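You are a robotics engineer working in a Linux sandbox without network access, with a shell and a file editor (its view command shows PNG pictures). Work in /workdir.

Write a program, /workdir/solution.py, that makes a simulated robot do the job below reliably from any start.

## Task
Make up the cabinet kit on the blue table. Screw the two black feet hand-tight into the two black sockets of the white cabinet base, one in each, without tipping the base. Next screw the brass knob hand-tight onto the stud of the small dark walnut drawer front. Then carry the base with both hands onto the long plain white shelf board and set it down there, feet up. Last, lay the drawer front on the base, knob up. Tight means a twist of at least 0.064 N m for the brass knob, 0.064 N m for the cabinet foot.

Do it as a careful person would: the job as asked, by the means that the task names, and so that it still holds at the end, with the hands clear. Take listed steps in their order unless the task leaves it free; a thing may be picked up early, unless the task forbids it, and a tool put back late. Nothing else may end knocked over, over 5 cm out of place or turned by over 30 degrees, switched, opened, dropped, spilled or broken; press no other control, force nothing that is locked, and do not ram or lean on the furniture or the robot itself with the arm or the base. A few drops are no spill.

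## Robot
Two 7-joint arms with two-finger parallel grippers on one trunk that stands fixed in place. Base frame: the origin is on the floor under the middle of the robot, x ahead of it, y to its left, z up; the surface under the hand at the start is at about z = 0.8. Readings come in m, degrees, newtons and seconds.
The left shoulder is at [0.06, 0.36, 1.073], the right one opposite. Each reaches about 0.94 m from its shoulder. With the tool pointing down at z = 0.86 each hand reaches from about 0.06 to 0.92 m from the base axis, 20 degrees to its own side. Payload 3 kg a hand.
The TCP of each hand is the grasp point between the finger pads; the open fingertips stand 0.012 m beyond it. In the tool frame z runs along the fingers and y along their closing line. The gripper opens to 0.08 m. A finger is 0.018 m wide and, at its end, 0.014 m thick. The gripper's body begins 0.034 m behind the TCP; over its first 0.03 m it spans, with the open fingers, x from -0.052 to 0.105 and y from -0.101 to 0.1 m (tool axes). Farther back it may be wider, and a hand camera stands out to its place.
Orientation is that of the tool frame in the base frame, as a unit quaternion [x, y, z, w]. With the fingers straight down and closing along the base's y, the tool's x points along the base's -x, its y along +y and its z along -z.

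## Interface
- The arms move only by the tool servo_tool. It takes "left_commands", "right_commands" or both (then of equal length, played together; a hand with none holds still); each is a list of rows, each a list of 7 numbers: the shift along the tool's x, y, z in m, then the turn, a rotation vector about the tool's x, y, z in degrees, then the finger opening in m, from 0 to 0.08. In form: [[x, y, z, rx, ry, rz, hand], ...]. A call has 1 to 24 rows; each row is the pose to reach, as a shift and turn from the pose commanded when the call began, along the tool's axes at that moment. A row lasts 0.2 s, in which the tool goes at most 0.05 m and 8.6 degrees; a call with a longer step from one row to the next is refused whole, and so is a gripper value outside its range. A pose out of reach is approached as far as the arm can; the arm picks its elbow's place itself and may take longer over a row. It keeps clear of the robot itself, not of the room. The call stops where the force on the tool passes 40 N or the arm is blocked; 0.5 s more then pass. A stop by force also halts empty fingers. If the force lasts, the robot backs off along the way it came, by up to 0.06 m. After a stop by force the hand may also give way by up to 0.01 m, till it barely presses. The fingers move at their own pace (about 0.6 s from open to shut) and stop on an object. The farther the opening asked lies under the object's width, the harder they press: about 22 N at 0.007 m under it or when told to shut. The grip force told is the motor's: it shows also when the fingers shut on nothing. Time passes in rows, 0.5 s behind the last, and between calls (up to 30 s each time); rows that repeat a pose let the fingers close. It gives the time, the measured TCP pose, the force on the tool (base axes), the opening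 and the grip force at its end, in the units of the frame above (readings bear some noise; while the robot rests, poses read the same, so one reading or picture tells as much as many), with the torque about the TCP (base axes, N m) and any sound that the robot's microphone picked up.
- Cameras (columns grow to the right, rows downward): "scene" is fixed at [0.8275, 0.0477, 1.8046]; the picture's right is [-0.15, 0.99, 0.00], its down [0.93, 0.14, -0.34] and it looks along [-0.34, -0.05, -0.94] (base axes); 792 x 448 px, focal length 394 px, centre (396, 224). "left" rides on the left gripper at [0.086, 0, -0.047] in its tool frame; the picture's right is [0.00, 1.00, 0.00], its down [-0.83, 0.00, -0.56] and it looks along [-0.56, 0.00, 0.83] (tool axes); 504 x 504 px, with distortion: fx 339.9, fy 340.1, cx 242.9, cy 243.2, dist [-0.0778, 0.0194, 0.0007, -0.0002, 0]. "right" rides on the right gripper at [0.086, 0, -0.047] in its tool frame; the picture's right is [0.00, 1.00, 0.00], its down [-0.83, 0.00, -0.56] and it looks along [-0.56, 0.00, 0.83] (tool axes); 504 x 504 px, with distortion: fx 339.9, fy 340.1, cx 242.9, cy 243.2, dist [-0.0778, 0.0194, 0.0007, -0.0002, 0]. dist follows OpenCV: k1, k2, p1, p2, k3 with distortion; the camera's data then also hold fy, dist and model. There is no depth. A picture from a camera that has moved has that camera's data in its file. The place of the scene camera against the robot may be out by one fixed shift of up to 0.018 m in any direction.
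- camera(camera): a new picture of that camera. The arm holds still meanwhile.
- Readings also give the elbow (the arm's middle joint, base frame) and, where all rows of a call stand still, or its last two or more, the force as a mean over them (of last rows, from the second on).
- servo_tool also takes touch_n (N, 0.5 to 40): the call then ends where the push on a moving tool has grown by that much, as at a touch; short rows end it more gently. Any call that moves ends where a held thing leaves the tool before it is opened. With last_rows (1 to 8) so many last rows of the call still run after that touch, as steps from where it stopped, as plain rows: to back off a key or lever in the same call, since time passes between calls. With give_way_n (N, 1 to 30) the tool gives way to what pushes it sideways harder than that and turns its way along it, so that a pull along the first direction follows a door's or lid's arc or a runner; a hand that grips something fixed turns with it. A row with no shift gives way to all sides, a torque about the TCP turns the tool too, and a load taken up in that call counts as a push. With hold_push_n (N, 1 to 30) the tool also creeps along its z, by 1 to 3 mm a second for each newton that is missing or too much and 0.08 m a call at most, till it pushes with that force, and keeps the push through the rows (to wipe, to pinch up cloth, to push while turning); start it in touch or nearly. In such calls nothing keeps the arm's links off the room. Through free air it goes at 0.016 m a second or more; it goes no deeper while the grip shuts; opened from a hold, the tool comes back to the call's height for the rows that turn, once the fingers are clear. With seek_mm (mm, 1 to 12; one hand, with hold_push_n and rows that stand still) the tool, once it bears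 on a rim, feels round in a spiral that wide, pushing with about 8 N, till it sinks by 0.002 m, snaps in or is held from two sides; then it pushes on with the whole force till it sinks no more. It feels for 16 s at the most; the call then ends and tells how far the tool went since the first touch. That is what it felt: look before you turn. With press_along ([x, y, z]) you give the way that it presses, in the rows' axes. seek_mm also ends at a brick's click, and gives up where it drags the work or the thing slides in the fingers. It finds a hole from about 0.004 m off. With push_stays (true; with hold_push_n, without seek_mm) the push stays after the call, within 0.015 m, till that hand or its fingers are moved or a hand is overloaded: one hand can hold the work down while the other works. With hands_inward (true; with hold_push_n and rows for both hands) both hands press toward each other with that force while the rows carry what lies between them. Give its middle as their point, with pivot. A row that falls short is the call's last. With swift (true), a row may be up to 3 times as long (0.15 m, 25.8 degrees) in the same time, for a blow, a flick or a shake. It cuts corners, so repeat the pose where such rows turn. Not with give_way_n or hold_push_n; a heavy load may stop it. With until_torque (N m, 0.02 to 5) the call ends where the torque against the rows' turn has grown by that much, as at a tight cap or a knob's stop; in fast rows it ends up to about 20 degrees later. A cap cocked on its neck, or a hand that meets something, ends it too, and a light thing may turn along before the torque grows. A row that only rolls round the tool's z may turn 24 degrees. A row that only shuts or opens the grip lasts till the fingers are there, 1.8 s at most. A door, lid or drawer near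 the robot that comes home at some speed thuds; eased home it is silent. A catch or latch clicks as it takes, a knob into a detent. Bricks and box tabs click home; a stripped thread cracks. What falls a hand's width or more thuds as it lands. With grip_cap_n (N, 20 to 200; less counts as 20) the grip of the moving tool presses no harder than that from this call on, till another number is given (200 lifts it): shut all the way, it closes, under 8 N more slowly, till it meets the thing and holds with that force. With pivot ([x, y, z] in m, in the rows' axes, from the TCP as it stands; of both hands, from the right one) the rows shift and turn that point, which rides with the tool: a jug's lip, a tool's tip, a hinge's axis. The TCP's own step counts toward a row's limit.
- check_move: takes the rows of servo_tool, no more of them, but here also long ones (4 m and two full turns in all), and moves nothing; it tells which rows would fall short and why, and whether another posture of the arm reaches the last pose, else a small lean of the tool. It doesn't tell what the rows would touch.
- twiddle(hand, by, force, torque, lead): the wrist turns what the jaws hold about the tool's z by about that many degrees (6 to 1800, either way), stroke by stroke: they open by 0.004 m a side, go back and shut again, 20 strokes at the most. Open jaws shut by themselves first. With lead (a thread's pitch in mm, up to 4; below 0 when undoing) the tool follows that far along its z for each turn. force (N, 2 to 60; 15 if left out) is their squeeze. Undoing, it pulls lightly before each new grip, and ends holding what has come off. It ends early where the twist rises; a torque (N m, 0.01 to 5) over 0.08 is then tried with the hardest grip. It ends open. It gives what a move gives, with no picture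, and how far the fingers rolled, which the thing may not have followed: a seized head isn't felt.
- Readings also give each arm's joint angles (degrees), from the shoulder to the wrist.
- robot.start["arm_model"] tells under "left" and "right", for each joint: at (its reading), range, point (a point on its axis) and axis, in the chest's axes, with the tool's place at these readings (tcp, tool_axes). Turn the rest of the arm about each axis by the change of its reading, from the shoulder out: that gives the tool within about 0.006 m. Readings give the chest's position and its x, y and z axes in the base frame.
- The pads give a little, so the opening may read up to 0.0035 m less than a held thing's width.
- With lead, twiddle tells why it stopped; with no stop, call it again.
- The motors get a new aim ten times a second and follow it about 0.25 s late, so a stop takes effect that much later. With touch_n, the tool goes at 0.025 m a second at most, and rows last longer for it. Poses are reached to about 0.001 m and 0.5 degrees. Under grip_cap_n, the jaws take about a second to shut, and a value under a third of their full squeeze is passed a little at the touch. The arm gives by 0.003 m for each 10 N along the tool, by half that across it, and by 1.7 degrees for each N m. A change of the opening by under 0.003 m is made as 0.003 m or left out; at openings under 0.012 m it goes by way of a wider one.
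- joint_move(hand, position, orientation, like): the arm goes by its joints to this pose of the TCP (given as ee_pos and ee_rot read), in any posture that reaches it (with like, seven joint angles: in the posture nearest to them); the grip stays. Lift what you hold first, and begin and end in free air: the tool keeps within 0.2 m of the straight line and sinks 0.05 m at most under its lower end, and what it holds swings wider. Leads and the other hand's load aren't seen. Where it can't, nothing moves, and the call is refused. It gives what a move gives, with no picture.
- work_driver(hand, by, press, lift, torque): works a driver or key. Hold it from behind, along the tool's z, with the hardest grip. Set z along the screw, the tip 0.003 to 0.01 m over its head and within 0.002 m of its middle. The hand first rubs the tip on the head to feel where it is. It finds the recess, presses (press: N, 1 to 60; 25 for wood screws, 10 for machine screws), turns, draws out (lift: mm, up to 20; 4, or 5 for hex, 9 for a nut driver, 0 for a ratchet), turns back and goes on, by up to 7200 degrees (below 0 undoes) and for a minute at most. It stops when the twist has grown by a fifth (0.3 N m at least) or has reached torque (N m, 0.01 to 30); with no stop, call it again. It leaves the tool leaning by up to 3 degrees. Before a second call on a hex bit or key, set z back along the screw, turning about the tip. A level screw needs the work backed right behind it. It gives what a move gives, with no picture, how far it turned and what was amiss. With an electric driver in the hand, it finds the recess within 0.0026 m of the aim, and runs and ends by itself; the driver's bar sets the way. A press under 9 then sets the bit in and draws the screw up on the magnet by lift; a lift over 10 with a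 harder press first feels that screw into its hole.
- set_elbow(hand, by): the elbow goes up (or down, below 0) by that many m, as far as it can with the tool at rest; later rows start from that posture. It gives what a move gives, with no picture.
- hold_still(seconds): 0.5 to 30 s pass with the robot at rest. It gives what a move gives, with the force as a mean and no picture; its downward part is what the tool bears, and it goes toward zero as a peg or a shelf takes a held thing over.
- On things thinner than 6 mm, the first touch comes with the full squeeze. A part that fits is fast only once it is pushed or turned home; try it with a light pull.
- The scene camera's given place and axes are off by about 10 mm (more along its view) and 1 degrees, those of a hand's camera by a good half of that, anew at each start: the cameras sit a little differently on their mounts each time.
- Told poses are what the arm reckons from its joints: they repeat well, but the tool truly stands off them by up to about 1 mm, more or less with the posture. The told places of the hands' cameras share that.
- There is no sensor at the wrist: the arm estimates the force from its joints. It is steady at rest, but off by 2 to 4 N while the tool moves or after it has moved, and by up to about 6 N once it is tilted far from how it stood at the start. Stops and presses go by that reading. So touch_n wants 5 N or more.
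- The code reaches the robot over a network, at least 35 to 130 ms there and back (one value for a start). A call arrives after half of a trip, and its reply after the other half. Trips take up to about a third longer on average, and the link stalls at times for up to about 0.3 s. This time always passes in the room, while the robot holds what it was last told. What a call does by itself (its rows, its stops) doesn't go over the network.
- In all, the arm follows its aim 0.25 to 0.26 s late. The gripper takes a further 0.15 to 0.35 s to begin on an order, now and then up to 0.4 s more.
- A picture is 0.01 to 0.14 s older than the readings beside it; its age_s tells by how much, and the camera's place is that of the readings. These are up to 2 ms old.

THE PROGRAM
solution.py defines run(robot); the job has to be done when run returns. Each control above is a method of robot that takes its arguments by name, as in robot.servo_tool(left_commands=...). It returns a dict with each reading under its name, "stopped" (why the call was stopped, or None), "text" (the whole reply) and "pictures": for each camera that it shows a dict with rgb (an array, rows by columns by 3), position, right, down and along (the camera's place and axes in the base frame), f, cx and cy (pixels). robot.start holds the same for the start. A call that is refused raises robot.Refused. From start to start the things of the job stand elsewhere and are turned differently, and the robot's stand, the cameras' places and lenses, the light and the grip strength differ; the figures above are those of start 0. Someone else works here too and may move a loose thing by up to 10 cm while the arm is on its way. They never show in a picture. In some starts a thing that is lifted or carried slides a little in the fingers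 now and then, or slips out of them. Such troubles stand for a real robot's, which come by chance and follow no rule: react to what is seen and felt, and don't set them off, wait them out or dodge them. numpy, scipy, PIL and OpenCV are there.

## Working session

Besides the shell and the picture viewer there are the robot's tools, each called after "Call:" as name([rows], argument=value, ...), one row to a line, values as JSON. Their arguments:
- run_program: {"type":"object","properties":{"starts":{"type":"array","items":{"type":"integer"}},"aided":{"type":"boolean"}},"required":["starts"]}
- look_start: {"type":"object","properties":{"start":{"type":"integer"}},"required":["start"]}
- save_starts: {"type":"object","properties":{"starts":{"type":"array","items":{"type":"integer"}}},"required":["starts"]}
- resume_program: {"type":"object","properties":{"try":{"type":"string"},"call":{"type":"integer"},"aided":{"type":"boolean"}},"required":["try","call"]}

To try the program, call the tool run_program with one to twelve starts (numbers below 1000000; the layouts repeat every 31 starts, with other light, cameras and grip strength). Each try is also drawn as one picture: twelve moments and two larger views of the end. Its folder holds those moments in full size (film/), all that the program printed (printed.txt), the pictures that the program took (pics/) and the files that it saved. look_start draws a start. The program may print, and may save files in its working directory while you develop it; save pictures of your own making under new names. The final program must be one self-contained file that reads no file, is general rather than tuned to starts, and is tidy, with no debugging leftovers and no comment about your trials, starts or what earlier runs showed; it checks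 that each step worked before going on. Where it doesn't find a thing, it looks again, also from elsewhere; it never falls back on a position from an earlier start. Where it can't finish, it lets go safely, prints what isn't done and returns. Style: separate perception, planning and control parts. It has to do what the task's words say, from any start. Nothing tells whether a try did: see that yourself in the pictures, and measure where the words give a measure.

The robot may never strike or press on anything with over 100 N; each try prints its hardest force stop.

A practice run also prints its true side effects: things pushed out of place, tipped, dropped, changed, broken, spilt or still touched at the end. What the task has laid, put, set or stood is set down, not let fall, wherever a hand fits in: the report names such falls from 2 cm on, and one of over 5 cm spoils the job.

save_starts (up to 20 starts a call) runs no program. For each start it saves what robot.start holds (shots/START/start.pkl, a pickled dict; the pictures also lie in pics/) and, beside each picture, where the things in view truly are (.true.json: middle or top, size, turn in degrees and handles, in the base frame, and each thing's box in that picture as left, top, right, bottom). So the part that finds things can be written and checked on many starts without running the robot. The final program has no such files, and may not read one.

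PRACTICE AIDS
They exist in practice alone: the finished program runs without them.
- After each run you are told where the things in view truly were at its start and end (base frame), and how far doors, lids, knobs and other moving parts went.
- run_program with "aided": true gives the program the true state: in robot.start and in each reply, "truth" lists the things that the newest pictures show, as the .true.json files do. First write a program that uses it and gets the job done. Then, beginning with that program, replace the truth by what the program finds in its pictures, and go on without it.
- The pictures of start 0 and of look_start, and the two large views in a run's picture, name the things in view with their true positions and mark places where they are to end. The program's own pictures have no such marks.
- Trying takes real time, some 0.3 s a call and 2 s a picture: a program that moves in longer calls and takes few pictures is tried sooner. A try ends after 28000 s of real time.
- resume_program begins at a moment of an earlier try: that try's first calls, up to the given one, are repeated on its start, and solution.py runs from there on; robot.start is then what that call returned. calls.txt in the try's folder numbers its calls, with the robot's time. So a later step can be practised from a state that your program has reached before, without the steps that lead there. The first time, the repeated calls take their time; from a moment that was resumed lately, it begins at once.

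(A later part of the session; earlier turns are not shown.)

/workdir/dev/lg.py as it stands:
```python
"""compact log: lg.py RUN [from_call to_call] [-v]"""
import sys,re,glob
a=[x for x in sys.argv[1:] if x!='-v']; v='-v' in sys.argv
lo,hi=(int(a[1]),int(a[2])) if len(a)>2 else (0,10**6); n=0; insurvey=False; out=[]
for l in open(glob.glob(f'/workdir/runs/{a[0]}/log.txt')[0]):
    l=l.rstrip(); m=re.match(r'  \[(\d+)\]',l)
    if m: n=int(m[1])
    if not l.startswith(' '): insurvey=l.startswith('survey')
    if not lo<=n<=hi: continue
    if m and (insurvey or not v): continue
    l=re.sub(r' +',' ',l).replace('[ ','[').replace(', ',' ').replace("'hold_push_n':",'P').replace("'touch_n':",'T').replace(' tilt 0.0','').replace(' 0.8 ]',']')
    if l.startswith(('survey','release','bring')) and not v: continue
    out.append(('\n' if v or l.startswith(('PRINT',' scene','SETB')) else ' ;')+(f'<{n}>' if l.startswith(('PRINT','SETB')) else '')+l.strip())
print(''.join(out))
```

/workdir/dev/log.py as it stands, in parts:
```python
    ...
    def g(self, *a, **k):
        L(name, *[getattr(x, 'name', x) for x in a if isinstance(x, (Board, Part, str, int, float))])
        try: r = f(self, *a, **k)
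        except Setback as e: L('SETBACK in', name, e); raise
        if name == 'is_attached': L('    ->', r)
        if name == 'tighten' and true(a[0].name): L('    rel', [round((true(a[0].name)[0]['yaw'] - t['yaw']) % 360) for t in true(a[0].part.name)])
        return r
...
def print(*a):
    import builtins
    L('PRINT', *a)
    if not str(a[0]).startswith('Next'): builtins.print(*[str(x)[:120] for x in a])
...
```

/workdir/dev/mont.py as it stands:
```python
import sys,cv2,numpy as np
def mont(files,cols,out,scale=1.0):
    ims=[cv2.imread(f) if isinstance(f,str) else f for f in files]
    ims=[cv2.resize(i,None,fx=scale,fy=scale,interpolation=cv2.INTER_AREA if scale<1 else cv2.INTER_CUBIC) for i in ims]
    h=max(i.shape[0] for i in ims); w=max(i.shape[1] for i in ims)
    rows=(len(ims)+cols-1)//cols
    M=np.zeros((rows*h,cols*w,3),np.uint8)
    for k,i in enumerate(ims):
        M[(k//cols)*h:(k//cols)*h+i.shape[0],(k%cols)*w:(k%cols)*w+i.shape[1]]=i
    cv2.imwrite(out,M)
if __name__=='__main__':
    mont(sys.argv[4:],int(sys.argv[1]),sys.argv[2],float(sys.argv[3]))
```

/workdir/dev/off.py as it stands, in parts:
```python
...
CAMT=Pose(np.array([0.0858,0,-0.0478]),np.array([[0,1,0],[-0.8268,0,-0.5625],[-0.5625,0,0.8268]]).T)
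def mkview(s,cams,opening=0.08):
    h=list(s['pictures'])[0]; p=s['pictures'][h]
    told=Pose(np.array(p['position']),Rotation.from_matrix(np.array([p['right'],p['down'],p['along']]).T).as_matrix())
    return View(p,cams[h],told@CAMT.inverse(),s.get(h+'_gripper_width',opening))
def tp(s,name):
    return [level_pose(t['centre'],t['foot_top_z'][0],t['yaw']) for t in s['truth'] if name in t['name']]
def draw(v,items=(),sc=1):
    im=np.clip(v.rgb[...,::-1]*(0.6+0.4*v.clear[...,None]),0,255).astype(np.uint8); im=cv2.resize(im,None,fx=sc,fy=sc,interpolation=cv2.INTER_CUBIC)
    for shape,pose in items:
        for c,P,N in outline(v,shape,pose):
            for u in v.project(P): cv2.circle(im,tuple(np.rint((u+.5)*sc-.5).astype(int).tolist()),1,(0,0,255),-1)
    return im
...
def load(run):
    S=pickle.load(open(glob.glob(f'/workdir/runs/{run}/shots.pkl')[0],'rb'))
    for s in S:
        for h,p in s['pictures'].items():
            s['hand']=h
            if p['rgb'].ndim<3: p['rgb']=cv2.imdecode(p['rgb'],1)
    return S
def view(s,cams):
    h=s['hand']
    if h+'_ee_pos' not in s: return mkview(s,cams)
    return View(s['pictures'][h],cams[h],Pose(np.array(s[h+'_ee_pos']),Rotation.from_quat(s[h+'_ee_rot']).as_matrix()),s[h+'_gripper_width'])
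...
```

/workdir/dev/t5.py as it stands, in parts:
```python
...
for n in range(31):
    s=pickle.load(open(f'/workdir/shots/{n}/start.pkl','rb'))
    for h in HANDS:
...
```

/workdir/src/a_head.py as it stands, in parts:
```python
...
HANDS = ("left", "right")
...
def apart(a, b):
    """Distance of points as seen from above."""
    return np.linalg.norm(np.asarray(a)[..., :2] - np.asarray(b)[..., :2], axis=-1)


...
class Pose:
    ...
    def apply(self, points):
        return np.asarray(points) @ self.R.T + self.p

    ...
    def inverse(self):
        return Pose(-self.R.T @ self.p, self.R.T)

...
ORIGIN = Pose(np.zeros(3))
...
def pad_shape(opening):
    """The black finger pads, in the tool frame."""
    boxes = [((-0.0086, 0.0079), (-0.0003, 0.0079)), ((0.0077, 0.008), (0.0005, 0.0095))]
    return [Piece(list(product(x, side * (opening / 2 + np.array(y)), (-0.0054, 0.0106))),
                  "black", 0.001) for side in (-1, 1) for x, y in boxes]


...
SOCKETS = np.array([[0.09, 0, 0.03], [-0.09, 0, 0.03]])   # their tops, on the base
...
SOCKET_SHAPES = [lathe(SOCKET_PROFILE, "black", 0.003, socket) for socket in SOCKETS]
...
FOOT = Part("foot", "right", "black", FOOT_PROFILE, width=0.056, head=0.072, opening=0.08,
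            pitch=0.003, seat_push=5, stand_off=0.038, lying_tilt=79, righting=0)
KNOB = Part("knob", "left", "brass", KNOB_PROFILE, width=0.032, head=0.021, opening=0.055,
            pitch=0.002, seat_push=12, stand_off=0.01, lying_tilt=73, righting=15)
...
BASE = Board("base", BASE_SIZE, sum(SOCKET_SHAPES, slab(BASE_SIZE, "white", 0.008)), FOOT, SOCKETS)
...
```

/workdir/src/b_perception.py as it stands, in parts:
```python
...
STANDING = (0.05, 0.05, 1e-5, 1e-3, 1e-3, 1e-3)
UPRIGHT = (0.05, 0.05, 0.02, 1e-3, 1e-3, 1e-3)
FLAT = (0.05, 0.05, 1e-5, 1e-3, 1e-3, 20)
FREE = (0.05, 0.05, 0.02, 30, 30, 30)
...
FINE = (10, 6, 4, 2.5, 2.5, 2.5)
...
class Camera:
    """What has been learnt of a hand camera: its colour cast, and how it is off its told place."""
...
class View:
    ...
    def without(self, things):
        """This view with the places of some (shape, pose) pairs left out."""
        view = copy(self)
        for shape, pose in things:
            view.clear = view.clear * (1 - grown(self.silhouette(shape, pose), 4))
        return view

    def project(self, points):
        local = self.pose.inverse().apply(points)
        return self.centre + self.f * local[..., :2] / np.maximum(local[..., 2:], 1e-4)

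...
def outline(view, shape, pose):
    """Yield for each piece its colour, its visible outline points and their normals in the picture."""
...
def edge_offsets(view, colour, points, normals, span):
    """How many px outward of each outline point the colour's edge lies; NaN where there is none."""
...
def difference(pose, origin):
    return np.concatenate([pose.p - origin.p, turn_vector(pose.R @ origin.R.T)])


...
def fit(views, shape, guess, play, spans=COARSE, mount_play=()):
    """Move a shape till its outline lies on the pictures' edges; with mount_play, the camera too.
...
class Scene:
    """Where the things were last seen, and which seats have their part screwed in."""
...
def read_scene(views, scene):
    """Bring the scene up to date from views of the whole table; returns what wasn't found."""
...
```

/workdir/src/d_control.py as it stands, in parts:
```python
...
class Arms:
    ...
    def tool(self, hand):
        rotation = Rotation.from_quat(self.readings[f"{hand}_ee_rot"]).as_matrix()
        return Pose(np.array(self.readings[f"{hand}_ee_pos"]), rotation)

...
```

```bash
cd /workdir && python3 dev/lg.py 020_start0 12 30 -v | grep -v again | cut -c1-170; python3 dev/lg.py 020_start0 224 227 -v | grep -v -E "again|SETB"| cut -c1-170;  python3 dev/lg.py 020_start0 237 275 -v | grep -v again | sed -E 's/roll [-0-9\/]+ //g; s/Tz [-0-9.]+ //g; s/ w 0.08//g' | cut -c1-200
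```

```text
[12] t 22.3 11 {T 10} r [0.6308 -0.1996 0.8721] roll 145/135 lean 0.2 F [-0.8 -0.3 2.0] Tz 0.24 w 0.08
[13] t 23.9 1 r [0.6309 -0.1998 0.8724] roll 145/135 lean 0.2 F [-0.9 -1.1 1.7] Tz 0.18 w 0.0554
mate base 1
bring
[14] t 27.8 16 r [0.5819 -0.0262 0.9138] roll 146/134 lean 0.4 F [0.0 -1.0 -0.1] Tz 0.1 w 0.0554
[15] t 28.6 1 r [0.583 -0.0274 0.9158] roll 146/134 lean 0.3 F [-0.3 0.1 -1.4] Tz 0.02 w 0.0554
[16] shot 7 right
held [-1.1 0.2 0. ] tilt 0.4 err [-0.3 -0.2 0.4] 0
seat err [1.3 0.8 0. ] by board [1.4 1. 0. ]
[17] t 30.3 5 r [0.6113 0.0019 0.9146] roll 145/133 lean 0.4 F [-1.1 0.8 0.5] Tz 0.05 w 0.0554
[18] t 32.7 11 {T 6} r [0.6118 0.0017 0.9032] roll 145/133 lean 0.3 F [-0.4 1.9 1.6] Tz 0.19 w 0.0554 TOUCH
touch 0.8
is_attached base 1
[19] t 34.3 5 r [0.6014 -0.0039 0.9033] roll 145/132 lean 0.3 F [0.5 1.7 0.7] Tz 0.04 w 0.0554
[20] shot 8 right
-> False
bring
[21] t 36.0 5 r [0.5848 -0.0234 0.9133] roll 145/134 lean 0.3 F [2.1 1.4 -0.1] Tz -0.04 w 0.0554
[22] t 36.8 1 r [0.5843 -0.0234 0.9154] roll 145/134 lean 0.5 F [1.3 0.1 -1.1] Tz -0.09 w 0.0554
[23] shot 9 right
held [-3.8 -0.2 0. ] tilt 2.6 err [-1.9 -0.9 2. ] 3
[24] t 37.6 1 r [0.5879 -0.022 0.9149] roll 145/134 lean 0.3 F [-0.2 -1.0 -0.2] Tz -0.05 w 0.0554
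[25] shot 10 right
held [-0. -0.2 0. ] tilt 2.8 err [-1.3 -1. 1.5] 3
seat err [1.5 1.1 0. ] by board [1.6 1.3 0. ]
[26] t 39.1 4 r [0.6144 0.0037 0.9157] roll 145/133 lean 0.3 F [-0.5 0.1 0.9] Tz -0.01 w 0.0554
[27] t 40.9 11 {T 6} r [0.6141 0.0034 0.908] roll 145/133 lean 0.2 F [0.0 0.2 1.9] Tz 0.18 w 0.0554 TOUCH
touch 5.6
wind base 1 470.0 5
[28] t 45.8 20 {P 5} r [0.6132 0.0017 0.9068] roll 2/-0 lean 0.7 F [-0.1 1.4 -0.5] Tz 0.0 w 0.0554 stopped in row 20 (right hand): the force on the tool passed its limit 
<28>SETBACK in wind stopped in row 20 (right hand): the force on the tool passed its limit at 40 N (the readings are from after the stop); the commanded pose is now the m
<28>SETBACK in fit_part stopped in row 20 (right hand): the force on the tool passed its limit at 40 N (the readings are from after the stop); the commanded pose is now t
<28>PRINT Setback: stopped in row 20 (right hand): the force on the tool passed its limit at 40 N (the readings are from after the stop); the commanded pose is now the me
let_go
release
[29] t 47.0 1 r [0.6131 0.0019 0.9068] roll 2/-1 lean 0.7 F [-0.6 0.4 -0.5] Tz 0.06 w 0.08
[30] t 48.1 3 r [0.6131 0.002 0.9615] roll 2/-0 lean 0.8 F [-0.8 0.7 -0.9] Tz 0.02 w 0.08
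survey

[224] shot 92 left
rel [254]
release
[225] t 310.4 1 l [0.8135 0.2733 0.8385] roll -116/-99 lean 0.2 F [-0.3 -0.3 0.5] Tz 0.16 w 0.055
[226] t 311.5 3 l [0.8126 0.2738 0.8867] roll -117/-100 lean 0.3 F [1.4 -2.7 -0.1] Tz -0.1 w 0.055
<226>PRINT Setback: the left hand fell short of its goal
let_go
survey

[237] t 329.8 11 l [0.7756 0.1414 0.9317] lean 0.5 F [1.2 -2.8 -0.1] r [0.6369 -0.1456 0.9318] lean 0.3 F [-0.1 1.1 0.8] w 0.0797
[238] shot 99 left
[239] shot 100 right
[240] t 331.2 3 {T 10} l [0.7767 0.1414 0.917] lean 0.2 F [-1.1 -2.1 0.6] r [0.6371 -0.1471 0.9175] lean 0.3 F [0.5 1.3 1.0] w 0.0797
[241] t 336.0 21 {T 10} l [0.7774 0.141 0.8169] lean 0.3 F [-1.3 -2.6 0.3] r [0.6369 -0.1465 0.8167] lean 0.3 F [-0.6 0.4 1.5] w 0.0797
[242] t 337.1 3 l [0.7724 0.1364 0.8173] lean 0.3 F [-0.1 -1.5 0.4] r [0.6409 -0.1407 0.8166] lean 0.3 F [-1.2 -0.7 1.2] w 0.0797
[243] t 339.3 8 {P 24} l [0.7713 0.1338 0.8173] lean 0.3 F [8.2 19.1 1.7] r [0.6462 -0.1352 0.8168] lean 0.4 F [-13.7 -23.7 6.8] span 0.2967
[244] t 340.6 4 {P 24} l [0.769 0.1318 0.8316] lean 0.6 F [11.2 20.4 -6.4] r [0.6447 -0.1369 0.829] lean 0.8 F [-10.9 -22.2 -5.4] span 0.2961
[245] t 342.0 4 {P 24} l [0.7697 0.132 0.8522] lean 0.3 F [10.0 19.7 -4.2] r [0.6451 -0.1371 0.8528] lean 0.8 F [-10.9 -21.6 -4.8] span 0.2965
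[246] t 343.5 4 {P 24} l [0.7248 0.1352 0.853] lean 0.7 F [12.2 22.9 -3.4] r [0.5945 -0.131 0.852] lean 1.0 F [-10.8 -23.0 -4.7] span 0.2964
[247] t 344.9 4 {P 24} l [0.6815 0.139 0.8528] lean 0.5 F [13.0 23.5 -5.2] r [0.5457 -0.1245 0.8521] lean 0.8 F [-13.8 -24.6 -4.5] span 0.2964
[248] t 346.2 4 {P 24} l [0.6386 0.1414 0.8516] lean 0.3 F [11.4 22.7 -4.5] r [0.498 -0.1194 0.8538] lean 1.1 F [-11.4 -24.1 -4.1] span 0.2963
[249] t 347.6 4 {P 24} l [0.5942 0.1439 0.8532] lean 0.5 F [11.2 21.9 -4.9] r [0.4476 -0.114 0.8533] lean 1.1 F [-12.0 -21.4 -4.0] span 0.2967
[250] t 349.0 4 {P 24} l [0.5514 0.1474 0.8531] lean 0.4 F [11.8 22.0 -4.5] r [0.3999 -0.1078 0.8522] lean 1.0 F [-12.8 -23.2 -4.8] span 0.2968
[251] t 350.3 4 {P 24} l [0.5074 0.1501 0.8527] lean 0.6 F [12.3 21.8 -2.8] r [0.3501 -0.1014 0.8537] lean 1.3 F [-12.1 -21.1 -3.9] span 0.2966
[252] t 351.7 4 {P 24} l [0.4641 0.1527 0.8537] lean 0.7 F [14.2 20.0 -4.0] r [0.3016 -0.0957 0.8525] lean 1.0 F [-11.6 -19.7 -3.6] span 0.2968
[253] t 353.0 4 {P 24} l [0.4644 0.153 0.8416] lean 0.7 F [11.0 19.3 -2.4] r [0.3015 -0.0952 0.8421] lean 1.1 F [-13.2 -21.0 -2.4] span 0.2969
[254] t 354.4 4 {P 24} l [0.4644 0.1525 0.8337] lean 0.6 F [11.7 20.0 -1.9] r [0.3016 -0.0953 0.8334] lean 1.1 F [-15.9 -23.0 -0.4] span 0.2965
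[255] t 356.1 6 l [0.4754 0.1558 0.833] lean 0.3 F [-1.7 -1.8 0.7] r [0.2916 -0.0999 0.8373] lean 0.2 F [0.5 1.7 -0.5] w 0.0797
survey
scene [] 1.3 s | shelf [0.3459 -0.0721] 91.5 | base [0.3837 0.0284 0.816 ] -89.8 | drawer front [0.8138 0.2728] 168.8
<265>PRINT Next: lay the drawer front on the base.
lay_front
take left knob
[266] t 375.5 17 l [0.815 0.2717 0.8949] lean 0.2 F [0.3 -1.0 0.6] w 0.055 r [0.4991 -0.439 1.0803] lean 0.0 F [0.9 1.8 1.2] w 0.0797
[267] shot 107 left
[268] t 378.5 12 {T 10} l [0.8145 0.2724 0.8381] lean 0.1 F [0.1 -1.1 3.5] w 0.055
[269] t 380.2 1 l [0.8144 0.2723 0.8384] lean 0.1 F [1.7 -0.8 1.6] w 0.0307
set_down
bring 0.24457737891999898
[270] t 385.6 24 l [0.5774 0.1081 0.8658] lean 0.1 F [0.0 -0.4 -0.9] w 0.031
[271] t 389.8 18 l [0.3838 0.0272 0.9049] lean 0.1 F [0.1 -1.7 -0.7] w 0.031
[272] t 393.0 20 {T 6} l [0.3841 0.0276 0.8832] lean 0.1 F [-0.9 -1.5 -0.4] w 0.031 TOUCH
touch 10.2
release
[273] t 394.1 1 l [0.3841 0.0275 0.8833] lean 0.1 F [-0.2 -1.7 2.0] w 0.055
[274] t 395.3 3 l [0.3835 0.0269 0.9387] lean 0.1 F [-0.2 -1.5 -0.8] w 0.055
survey
```

View /workdir/runs/020_start0/film.png

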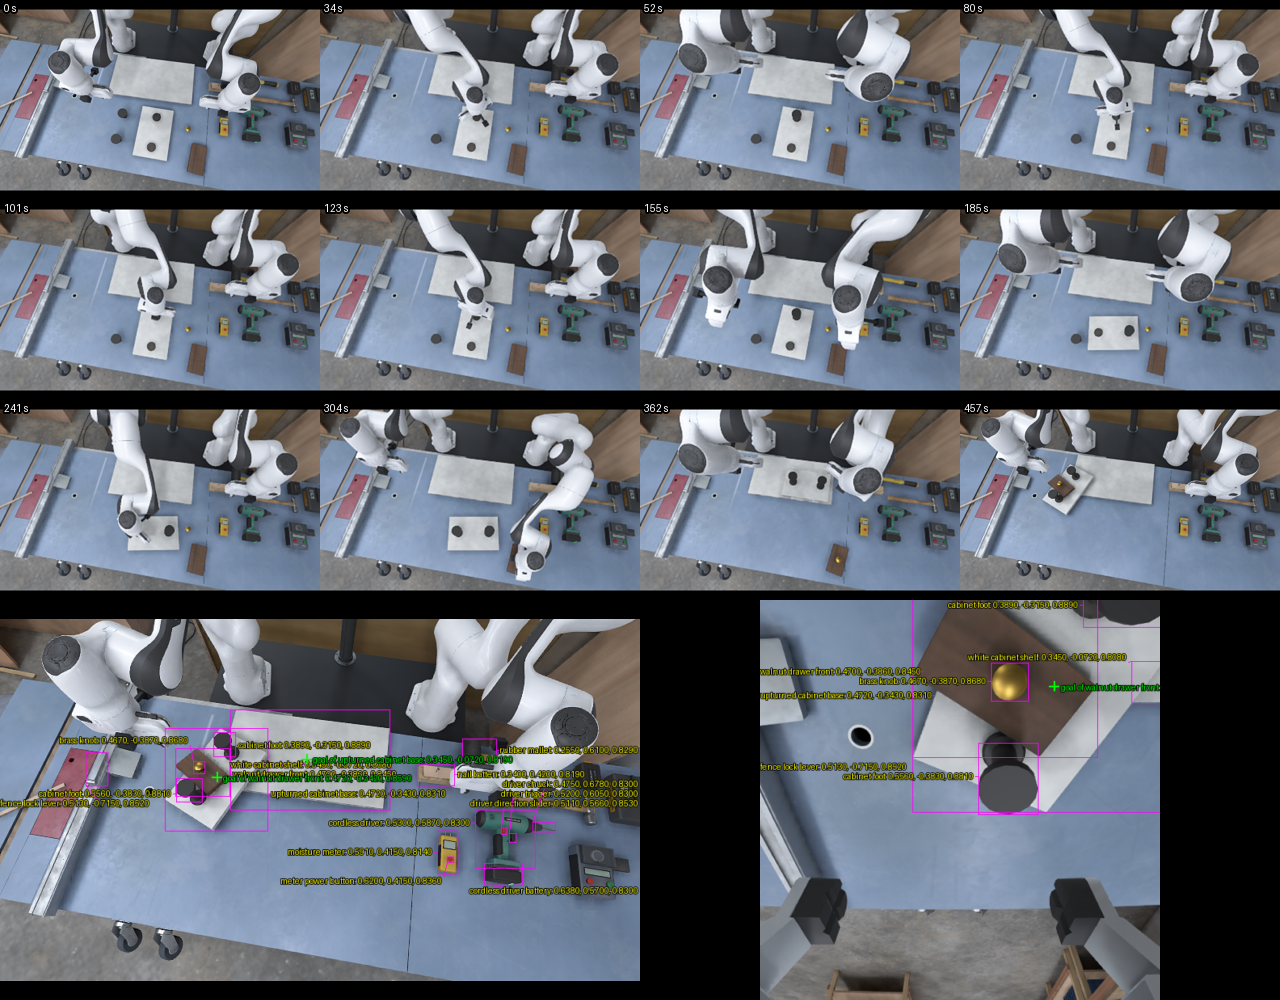

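```bash
cd /workdir/dev && cat >> off.py <<'EOF'
def replay(run,upto=6):
    S=load(run); c={h:Camera() for h in HANDS}; V=[view(s,c) for s in S[:upto]]; sc=Scene(); read_scene(V,sc); return S,c,sc
def truths(s,*names):
    return [(t['name'].split()[-1],t['centre'],t['yaw'],t.get('tilt'),t.get('foot_top_z')) for t in s['truth'] if any(n in t['name'] for n in names) and 'yaw' in t]
EOF
cat > t12.py <<'EOF'
from off import *
S,c,sc=replay('020_start0'); print({h:difference(c[h].mount,ORIGIN) for h in c})
ims=[]
v=view(S[6],c); p,s=fit([v],FOOT.shape,sc.loose[FOOT][0],STANDING); ims.append(draw(v,[(FOOT.shape,p)]))
v=view(S[7],c); ims.append(draw(v,[(BASE.bare,sc.poses[BASE])]))
v=view(S[19],c); p,s=fit([v],BASE.bare,tp(S[19],'base')[0],FLAT); ims.append(draw(v,[(BASE.bare,p)]))
for i in (101,108,109): ims.append(draw(view(S[i],c))); print(i,truths(S[i],'base','drawer'))
mont(ims,3,'m.png',0.9)
EOF
python3 t12.py
```

```text
{'left': array([-0.0008, -0.0005, -0.0032, -0.1574, -0.1143, -0.1194]), 'right': array([ 0.0016,  0.0019, -0.0027, -0.0307, -0.5156,  0.0701])}
101 [('base', [0.383, 0.029, 0.831], 90.0, 0, [0.816, 0.846]), ('front', [0.813, 0.274, 0.809], 169.0, 0, [0.8, 0.818])]
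108 [('base', [0.342, 0.015, 0.831], 92.0, 0, [0.816, 0.846]), ('front', [0.381, 0.03, 0.849], 172.0, 8, [0.834, 0.864])]
109 [('base', [0.342, 0.015, 0.831], 92.0, 0, [0.816, 0.846]), ('front', [0.381, 0.03, 0.849], 172.0, 8, [0.834, 0.864])]
```

View /workdir/dev/m.png

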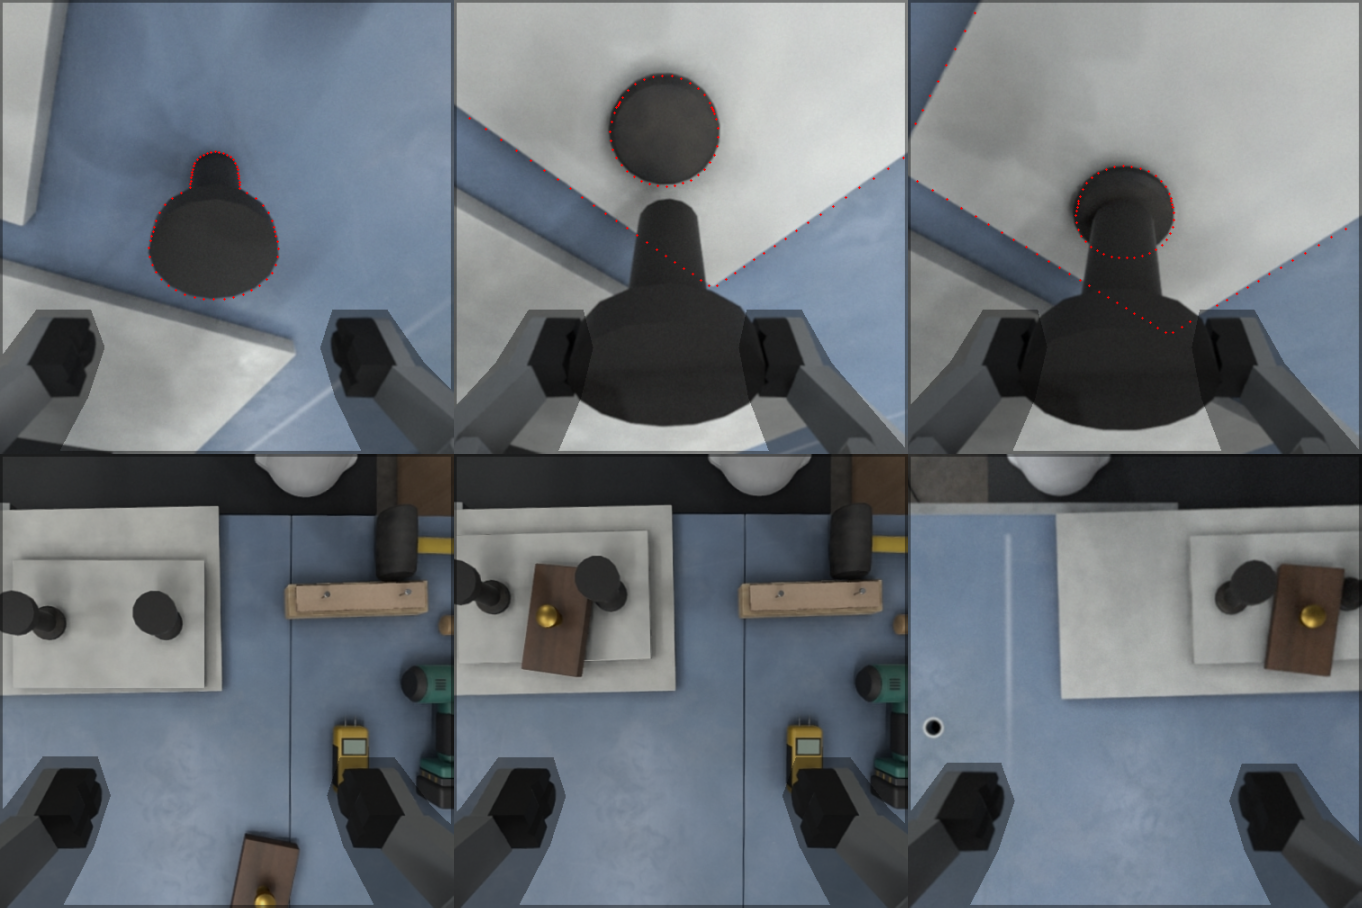

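```bash
cd /workdir/dev && python3 lg.py 020_start2 | sed -E 's/;again (base|drawer front) [0-9.]+ moved \[[^]]*\]/;/g; s/\| shelf[^|]*//' | cut -c1-700 | grep -v SETBACK; cat > t13.py <<'EOF'
from off import *
for run in ('020_start0','020_start2'):
    S,c,sc=replay(run); print({h:difference(c[h].mount,ORIGIN) for h in c},[S[i][S[i]['hand']+'_gripper_width'] for i in (0,1)])
    for i in list(range(0,9))+[20,21]:
        v=view(S[i],c); w=S[i][S[i]['hand']+'_gripper_width']; p,s=fit([v],pad_shape(w),v.tool,UPRIGHT,FINE) if 0 else (None,0)
        u=copy(v); u.clear=np.ones_like(v.clear); p,s=fit([u],pad_shape(w),v.tool,UPRIGHT,FINE); print(i,S[i]['hand'],w,'pads',((p.p-v.tool.p)@v.tool.R*1000).round(1),round(s,2))
    v=view(S[6],c); g=min(tp(S[6],'foot'),key=lambda p:apart(p.p,v.tool.p)); p,s=fit([v],FOOT.shape,g,UPRIGHT); print('foot',((p.p-g.p)@v.tool.R*1000).round(1),s)
    v=view(S[7],c); g=tp(S[7],'base')[0]; g=Pose(g.p,sc.poses[BASE].R); f=min(tp(S[7],'foot'),key=lambda p:apart(p.p,v.tool.p)); p,s=fit([v],FOOT.shape,f,FREE); print('held',((p.p-f.p)@v.tool.R*1000).round(1),s)
    v=v.without([(FOOT.shape,p)])
    p,s=fit([v],BASE.bare,g,FREE); k=np.argmin(g.apply(SOCKETS)[:,0]); print('base',((p.apply(SOCKETS[k])-g.apply(SOCKETS[k]))@v.tool.R*1000).round(1),p.tilt,s)
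    p,s=fit([v],SOCKET_SHAPES[k],g,UPRIGHT); print('sock',((p.p-g.p)@v.tool.R*1000).round(1),s)
EOF
python3 t13.py
```

```text
scene [] 3.5 s | base [0.7418 0.0081] 176.7 | drawer front [0.8572 0.2846] 29.3 | foot [0.6804 -0.1996] tilt 0 like 0.84 | foot [0.8303 -0.1994] tilt 0 like 0.81 | knob [0.7002 0.2009] tilt 0 like 0.83
<9>PRINT Next: screw in a foot of the base. ;fit_part base ;take right foot ;again foot 0.8 moved [-1.2 0.3] 0.0 err [-0.9 0.7] ;mate base 0 ;again foot 0.95 moved [-11.9 -13.1] -5.2 err [-6.9 -7.1] ;held [-17.6 1.6 8.7] tilt 13.0 err [-6.9 -7.1 8.4] 13 ;again foot 0.95 moved [0.1 -0.5] -7.5 err [-0.3 0.1] ;held [-0.3 0.4 0. ] tilt 0.2 err [-0.3 0.1 -0.4] 0 ; -4.3 err [-0.2 -0.1] 0.4 ;again socket 0.68 moved [0.4 -0.4] 0.0 err [0.2 -0.5] ;seat err [0.1 -1.1 -0. ] by board [-0.3 -0.7 -0. ] ;touch 4.6 ;wind base 0 470.0 5 ;wind base 0 64 5 ;tighten base 0 ; 0.1 err [0. -0.3] -0.5 ;wind base 0 7 5 ; -0.3 err [0.1 -0.1] 0.1 ;wind base 0 7 5 ; -4.8 err [-0.2 -0.6] -0.6 ;rel [65 258]
scene [] 2.6 s | base [0.7386 0.0158] 167.4 | drawer front [0.8572 0.2847] 29.3 | foot [0.8301 -0.1995] tilt 0 like 0.80 | knob [0.7 0.201] tilt 0 like 0.83
<45>PRINT Next: screw in a foot of the base. ;fit_part base ;arrange base ;swing 0 ;take right foot ;again foot 0.65 moved [-1.5 -0.9] 0.0 err [-0.7 0.5] ;tighten base 0 ; 1.5 err [-1.7 2.4] -1.0 ;wind base 0 7 5 ; -4.6 err [-0.2 0.6] 0.4 ;rel [64 170]
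<56>PRINT Setback: the right hand fell short of its goal ;let_go
scene [] 2.7 s | base [0.6975 -0.0168] 80.1 | drawer front [0.8569 0.2847] 29.3 | foot [0.8301 -0.1994] tilt 0 like 0.80 | knob [0.7 0.2011] tilt 0 like 0.83
<66>PRINT Next: screw in a foot of the base. ;fit_part base ;take right foot ;again foot 0.76 moved [-0.7 0.1] 0.0 err [-0.6 0.7] ;mate base 1 ;again foot 0.98 moved [0.1 0.5] 21.9 err [-1. -0.4] ;held [0.3 -0.3 0. ] tilt 0.5 err [-1. -0.4 0.4] 1 ; -0.1 err [0.3 0.4] 0.0 ;again socket 0.84 moved [-0.1 0.2] -0.0 err [0.2 0.5] ;seat err [0.2 0.5 0. ] by board [0.3 0.3 -0. ] ;touch 4.9 ;wind base 1 470.0 5 ;wind base 1 64 5 ;tighten base 1 ; -0.0 err [0.1 0.3] -0.0 ;wind base 1 7 5 ; -0.2 err [0.4 0.1] -0.2 ;wind base 1 7 5 ; -5.9 err [0.4 0.3] -0.1 ;rel [340 64]
scene [] 2.3 s | base [0.7067 -0.0194] 73.9 | drawer front [0.8573 0.2847] 29.3 | knob [0.7002 0.201] tilt 0 like 0.84
<100>PRINT Next: screw in a knob of the drawer front. ;fit_part drawer front ;arrange drawer front ;drag drawer front left ; 0.0 err [-0.6 1.8] 0.3 ;touch -0.0
<107>PRINT Setback: the left hand fell short of its goal ;let_go
scene [] 2.4 s | base [0.7067 -0.0196] 73.9 | drawer front [0.8053 0.2877] 29.2 | knob [0.7001 0.2007] tilt 0 like 0.83
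<116>PRINT Next: screw in a knob of the drawer front. ;fit_part drawer front ;take left knob ;again knob 0.93 moved [0. 0.5] -0.0 err [0.1 1.2] ;mate drawer front 0 ;again knob 0.73 moved [0.1 -1.2] 20.6 err [-0.6 -0.4] ;held [1.2 -0. 0. ] tilt 0.3 err [-0.6 -0.4 -0.1] 1 ; -0.2 err [-1. -1.6] -0.0 ;seat err [0. 0.4 -0. ] by board [-1. -1.6 -0. ] ;touch 2.7 ;wind drawer front 0 470.0 5 ;wind drawer front 0 64 12 ;tighten drawer front 0 ; -3.0 err [1.3 0.7] -0.0 ;wind drawer front 0 7 12 ; 0.1 err [0.8 1.8] 0.0 ;wind drawer front 0 7 12 ; -1.7 err [0.8 1.9] 0.3 ;wind drawer front 0 7 12 ; -4.9 err [0.7 0.8] 0.4 ;rel [91]
<144>PRINT Setback: the left hand fell short of its goal ;let_go
scene [] 1.2 s | base [0.7067 -0.0196] 73.9 | drawer front [0.8072 0.2871] 19.4
<154>PRINT Next: carry the base onto the shelf. ;carry_base ; -0.1 err [-0. 0.7] -0.2
scene [] 1.4 s | base [0.3805 -0.1226 0.816 ] 82.3 | drawer front [0.807 0.2871] 19.3
<183>PRINT Next: lay the drawer front on the base. ;lay_front ;take left knob ;again knob 0.96 moved [-0. -0.2] 0.4 err [-0.1 -0.1] 0.6 ;set_down ;touch 19.1
<191>PRINT Setback: something is in the way of setting it down ;let_go ;touch -1.2
scene [] 1.5 s | base [0.2819 -0.1124 0.816 ] 82.8 | drawer front [0.8109 0.2961] -25.2
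<206>PRINT Next: lay the drawer front on the base. ;lay_front ;take left knob ;again knob 0.89 moved [-0. 0.2] 0.6 err [-0.2 0.3] 0.4 ;set_down ;touch 16.0
<214>PRINT Setback: something is in the way of setting it down ;let_go
<221>PRINT Not done: lay the drawer front on the base.
{'left': array([-0.0008, -0.0005, -0.0032, -0.1574, -0.1143, -0.1194]), 'right': array([ 0.0016,  0.0019, -0.0027, -0.0307, -0.5156,  0.0701])} [0.0451, 0.0451]
0 left 0.0451 pads [-0.   0.1  0. ] 0.89
1 right 0.0451 pads [-0. -0. -0.] 0.72
2 left 0.08 pads [-0.  -0.1 -0.4] 0.84
3 right 0.08 pads [ 0.8 -0.  -0.3] 0.81
4 left 0.08 pads [-0.  -0.5 -0.4] 0.84
5 right 0.08 pads [ 0.8 -0.4  0.4] 0.8
6 right 0.08 pads [1.2 0.4 0.4] 0.73
7 right 0.0554 pads [0.7 0.6 0.5] 0.56
8 right 0.0554 pads [0.6 0.3 0.6] 0.58
20 right 0.055 pads [0.6 0.4 0.5] 0.6
21 right 0.055 pads [0.7 0.4 0.4] 0.61
foot [ 0.4 -0.   1.6] 0.75
held [-0.3 -0.   1.4] 0.967741935483871
base [1.5 0.4 0.1] 0.23376444779781794 1.0
sock [ 1.9  0.3 -0.7] 0.9545454545454546
{'left': array([ 0.006 , -0.0066, -0.0021,  0.2771, -0.2738,  0.0904]), 'right': array([-0.0031,  0.0016,  0.0045, -0.836 ,  0.1092,  0.5483])} [0.045, 0.045]
0 left 0.045 pads [-0.1 -0.1  0. ] 0.91
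1 right 0.045 pads [-0.  0. -0.] 0.8
2 left 0.08 pads [-0.5  0.1 -0.2] 0.85
3 right 0.08 pads [0.3 0.1 0.1] 0.81
4 left 0.08 pads [-0.1  0.7 -0.1] 0.86
5 right 0.08 pads [-0.4  0.3  0.1] 0.78
6 right 0.08 pads [-0.8 -0.8 -0.2] 0.82
7 right 0.0549 pads [-0.6 -0.7 -0.2] 0.7
8 right 0.0549 pads [-0.6 -0.4 -0.2] 0.71
20 right 0.0559 pads [-0.9 -0.   0.1] 0.51
21 left 0.08 pads [-0.3  0.6 -0.3] 0.84
foot [-0.6 -1.   0.1] 0.8115942028985508
held [-9.9  0.7 -8.5] 0.9298245614035088
base [ 4.9 -4.3 -2.3] 1.2517530402667854 0.9583333333333334
sock [ 5.1 -4.3 -2.6] 1.0
```

```bash
cd /workdir/dev && python3 lg.py 020_start0 39 140 | grep -o "wind base 1 [0-9]*" | awk '{s+=$4} END {print s}'; cat > t14.py <<'EOF'
from off import *
for run in ('020_start0','020_start2'):
    S,c,sc=replay(run)
    for h in HANDS:
        T=[]
        for s in S:
            if s['hand']==h:
                p=s['pictures'][h]; told=Pose(np.array(p['position']),Rotation.from_matrix(np.array([p['right'],p['down'],p['along']]).T).as_matrix())
                T.append(difference(Pose(np.array(s[h+'_ee_pos']),Rotation.from_quat(s[h+'_ee_rot']).as_matrix()).inverse()@told,CAMT)*[1000,1000,1000,1,1,1])
        print(run,h,np.mean(T,0).round(2),np.std(T,0).round(2),T[0].round(2))
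    if run=='020_start0':
        for i in (8,18,19,20,22,30): print(i,truths(S[i],'base','foot'))
for n in (0,1,2,3):
    s=pickle.load(open(f'/workdir/shots/{n}/start.pkl','rb'))
    for h in HANDS:
        p=s['pictures'][h]; told=Pose(np.array(p['position']),Rotation.from_matrix(np.array([p['right'],p['down'],p['along']]).T).as_matrix())
        print(n,h,(difference(Pose(np.array(s[h+'_ee_pos']),Rotation.from_quat(s[h+'_ee_rot']).as_matrix()).inverse()@told,CAMT)*[1000,1000,1000,1,1,1]).round(2))
EOF
python3 t14.py; sed -n 28,29p ../runs/020_start0/calls.txt | cut -c1-300
```

```text
546
020_start0 left [ 0.26 -0.03 -0.3   0.01  0.02 -0.06] [0.3  0.2  0.17 0.05 0.04 0.04] [ 0.65  0.27 -0.2   0.01  0.01 -0.09]
020_start0 right [-0.05 -0.06  0.03  0.02  0.01 -0.05] [0.44 0.34 0.18 0.05 0.05 0.05] [-0.39  0.07 -0.31  0.11 -0.01 -0.08]
8 [('base', [0.7, 0.0, 0.815], 180.0, 0, [0.8, 0.83]), ('foot', [0.599, -0.006, 0.87], 107.0, 4, [0.829, 0.911]), ('foot', [0.78, -0.2, 0.839], 90.0, 0, [0.8, 0.878])]
18 [('base', [0.694, -0.003, 0.815], -179.0, 0, [0.8, 0.83]), ('foot', [0.604, -0.004, 0.873], -36.0, 0, [0.834, 0.913]), ('foot', [0.78, -0.2, 0.839], 90.0, 0, [0.8, 0.878])]
19 [('base', [0.694, -0.003, 0.815], -179.0, 0, [0.8, 0.83]), ('foot', [0.604, -0.004, 0.873], -36.0, 0, [0.834, 0.912]), ('foot', [0.78, -0.2, 0.839], 90.0, 0, [0.8, 0.878])]
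20 [('base', [0.694, -0.003, 0.815], -179.0, 0, [0.8, 0.83]), ('foot', [0.604, -0.004, 0.873], -43.0, 0, [0.834, 0.912]), ('foot', [0.78, -0.2, 0.839], 90.0, 0, [0.8, 0.878])]
22 [('base', [0.694, -0.003, 0.815], -179.0, 0, [0.8, 0.83]), ('foot', [0.604, -0.004, 0.873], -58.0, 0, [0.834, 0.912]), ('foot', [0.78, -0.2, 0.839], 90.0, 0, [0.8, 0.878])]
30 [('base', [0.694, -0.003, 0.815], -179.0, 0, [0.8, 0.83]), ('foot', [0.604, -0.004, 0.873], -134.0, 0, [0.834, 0.912]), ('foot', [0.78, -0.2, 0.839], 90.0, 0, [0.8, 0.878])]
020_start2 left [ 0.17  0.08 -0.3  -0.01  0.01  0.05] [0.18 0.21 0.16 0.04 0.04 0.04] [ 0.46 -0.33 -0.09 -0.01 -0.01  0.06]
020_start2 right [ 0.11  0.09  0.23 -0.02  0.01  0.06] [0.39 0.39 0.25 0.05 0.06 0.05] [ 0.18  0.12 -0.03 -0.02  0.2   0.07]
0 left [-0.1   0.2  -0.57  0.02  0.03 -0.04]
0 right [-0.4  -0.03  0.   -0.01  0.01  0.02]
1 left [ 0.1   0.17 -0.47  0.1   0.02  0.06]
1 right [-0.6   0.1   0.    0.05 -0.04 -0.05]
2 left [-0.2  -0.03 -0.4  -0.05  0.02  0.08]
2 right [ 0.7  -0.03  0.1  -0.01 -0.05  0.09]
3 left [-0.1   0.34  0.    0.1  -0.04  0.09]
3 right [-0.1  -0.23  0.07  0.09 -0.04  0.1 ]
28 45.8 s servo_tool
29 47.0 s servo_tool
```

```bash
cd /workdir/dev && cat >> off.py <<'EOF'
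def drawfit(v,shape,pose,span=2.5,sc=1):
    im=draw(v,sc=sc)
    for c,P,N in outline(v,shape,pose):
        o=edge_offsets(v,c,P,N,span)
        for u,e in zip(v.project(P),o): cv2.circle(im,tuple(np.rint((u+.5)*sc-.5).astype(int).tolist()),2,(0,255,0) if abs(e)<.7*span else (0,0,255),-1)
    return im
EOF
cat > t12.py <<'EOF'
from off import *
S,c,sc=replay('020_start0'); ims=[]
for i in (18,30):
    v=view(S[i],c); f=tp(S[i],'foot')[0]; v=v.without([(FOOT.shape,f)]); g=tp(S[i],'base')[0]
    for play in (FLAT,FREE):
        p,s=fit([v],BASE.bare,g,play); print(i,(difference(p,g)*[1e3,1e3,1e3,1,1,1]).round(1),s)
        if play is FLAT: ims.append(drawfit(v,BASE.bare,p))
v=view(S[87],c); print(truths(S[87],'knob')); v=view(S[89],c); k=tp(S[89],'knob')[0]; p,s=fit([v],KNOB.shape,k,FREE); ims.append(drawfit(v,KNOB.shape,p)); print(difference(p,k),s)
mont(ims,3,'m.png',0.9)
EOF
python3 t12.py
```

```text
18 [ 1.3 -1.3 -0.   0.  -0.  -0.8] 0.6268656716417911
18 [ 0.7 -0.4 -1.3  0.  -0.  -0.4] 0.9117647058823529
30 [ 0.6 -0.2 -0.  -0.  -0.  -0.3] 0.855072463768116
30 [-0.  -0.1 -0.9 -0.1 -0.  -0.2] 0.9
[('knob', [0.65, 0.2, 0.814], 90.0, 0, [0.8, 0.829])]
[  0.      -0.0006   0.0011  -0.4346   0.143  -14.922 ] 0.5694444444444444
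```

View /workdir/dev/m.png

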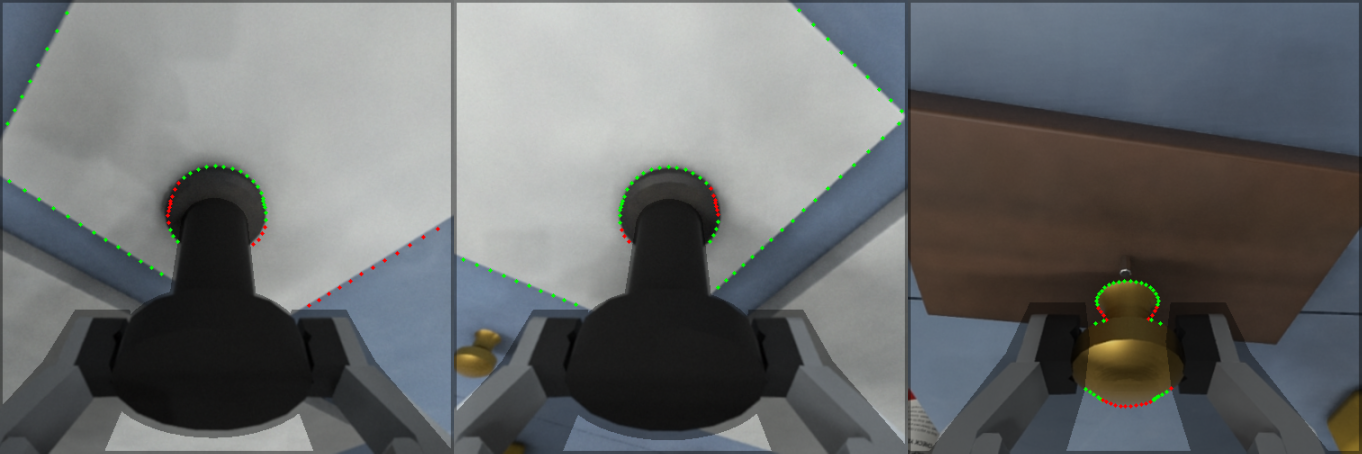

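```bash
cd /workdir/dev && for r in 020_start0 020_start2; do grep -E "hold_push_n': (5|12)|^tighten|^swing|^release" ../runs/$r/log.txt | sed -E 's/.*Tz ([-0-9.]+).*/\1/' | tr '\n' ' '; echo; done; python3 lg.py 020_start0 150 157 -v | cut -c1-150; python3 lg.py 020_start2 53 56 -v | grep '^\[' | cut -c1-150;  python3 lg.py 020_start2 103 107 -v | cut -c1-150; grep -F "[107] t" ../runs/020_start2/log.txt | cut -c1-130
```

```text
0.0 release tighten base 1 -0.02 0.02 0.07 -0.04 0.06 0.01 0.08 -0.01 -0.06 -0.03 0.02 0.0 -0.05 -0.06 0.08 -0.12 0.1 0.08 0.14 -0.01 0.03 -0.07 0.11 0.07 -0.14 -0.08 -0.1 -0.02 -0.01 -0.08 0.08 0.01 -0.01 0.02 -0.09 0.09 0.01 -0.09 0.1 0.08 0.04 0.07 0.47 release swing 1 tighten base 1 0.51 release -0.02 0.09 0.04 0.08 0.17 tighten base 0 0.53 release 0.12 0.06 -0.08 0.06 0.04 tighten drawer front 0 0.1 0.34 release release swing 1 tighten base 1 release swing 1 
-0.1 -0.03 -0.13 0.11 -0.03 tighten base 0 0.47 0.42 release swing 0 tighten base 0 0.41 release -0.03 -0.08 -0.06 -0.13 -0.04 tighten base 1 0.28 0.22 release -0.07 -0.02 -0.15 -0.03 -0.05 tighten drawer front 0 0.01 0.27 0.15 release release release 

[150] t 166.7 11 {T 10} r [0.6049 0.0004 0.9025] roll 145/141 lean 0.3 F [0.4 1.0 0.9] Tz 0.31 w 0.0797
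[151] t 168.3 1 r [0.605 0.0003 0.9025] roll 145/141 lean 0.3 F [0.4 1.1 0.8] Tz 0.31 w 0.0544
[152] t 173.7 24 r [0.6722 0.0816 0.9025] roll 71/72 lean 0.4 F [-1.1 0.0 4.4] Tz 0.29 w 0.0547
[153] t 175.0 4 r [0.6901 0.0849 0.9026] roll 59/61 lean 0.1 F [-2.8 1.3 3.4] Tz 0.31 w 0.055
tighten base 1
[154] shot 70 right
again base 0.71 moved [13.6 3.2] 9.2 err [-0.7 -0.6] -1.0
wind base 1 7 5
[155] t 176.5 3 {P 5} r [0.6907 0.0835 0.9026] roll 52/54 lean 0.1 F [-0.3 0.9 5.9] Tz 0.51 w 0.0554
[156] shot 71 right
again base 0.76 moved [-5.1 -1.7] -3.5 err [-0.8 -1.3] -0.6
rel [35 10]
release
[157] t 178.2 1 r [0.6908 0.0835 0.9025] roll 52/54 lean 0.3 F [-0.8 1.1 1.4] Tz 0.08 w 0.08
[53] t 101.9 3 {P 5} r [0.7122 0.0714 0.9003] roll 55/55 lean 0.8 F [0.6 -2.3 5.3] Tz 0.41 w 0.0559
[54] shot 20 right
[55] t 104.4 1 r [0.7127 0.0722 0.8998] roll 54/54 lean 0.5 F [-0.2 -0.6 -1.2] Tz 0.02 w 0.0798
[56] t 105.6 3 r [0.7118 0.0705 0.9483] roll 54/54 lean 0.5 F [1.0 1.2 -1.8] Tz 0.09 w 0.0798

[103] t 194.8 10 {T 10} l [0.8391 0.2864 0.8417] roll 45/56 lean 11.8 F [1.1 -0.2 -0.3] Tz 0.13 w 0.0
[104] t 197.2 10 {T 6} l [0.8392 0.2866 0.8316] roll 45/56 lean 11.7 F [2.0 0.9 -0.7] Tz 0.08 w 0.0 TOUCH
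touch -0.0
[105] t 198.4 3 {P 10} l [0.8396 0.2865 0.8316] roll 45/56 lean 12.1 F [2.9 0.6 8.5] Tz 0.07 w 0.0
[106] t 200.3 7 {P 10} l [0.7894 0.2893 0.8315] roll 45/58 lean 12.3 F [4.3 -0.2 11.1] Tz -0.08 w 0.0
survey
<107>SETBACK in survey the left hand fell short of its goal
<107>PRINT Setback: the left hand fell short of its goal
let_go
survey
  [107] t 203.9 15  l [0.4998, 0.2014, 1.2136] roll 61/65 lean 34.4 F [1.1, 1.9, -0.3] Tz 0.04 w 0.0796 r [0.5001, -0.2396, 1.2197
```

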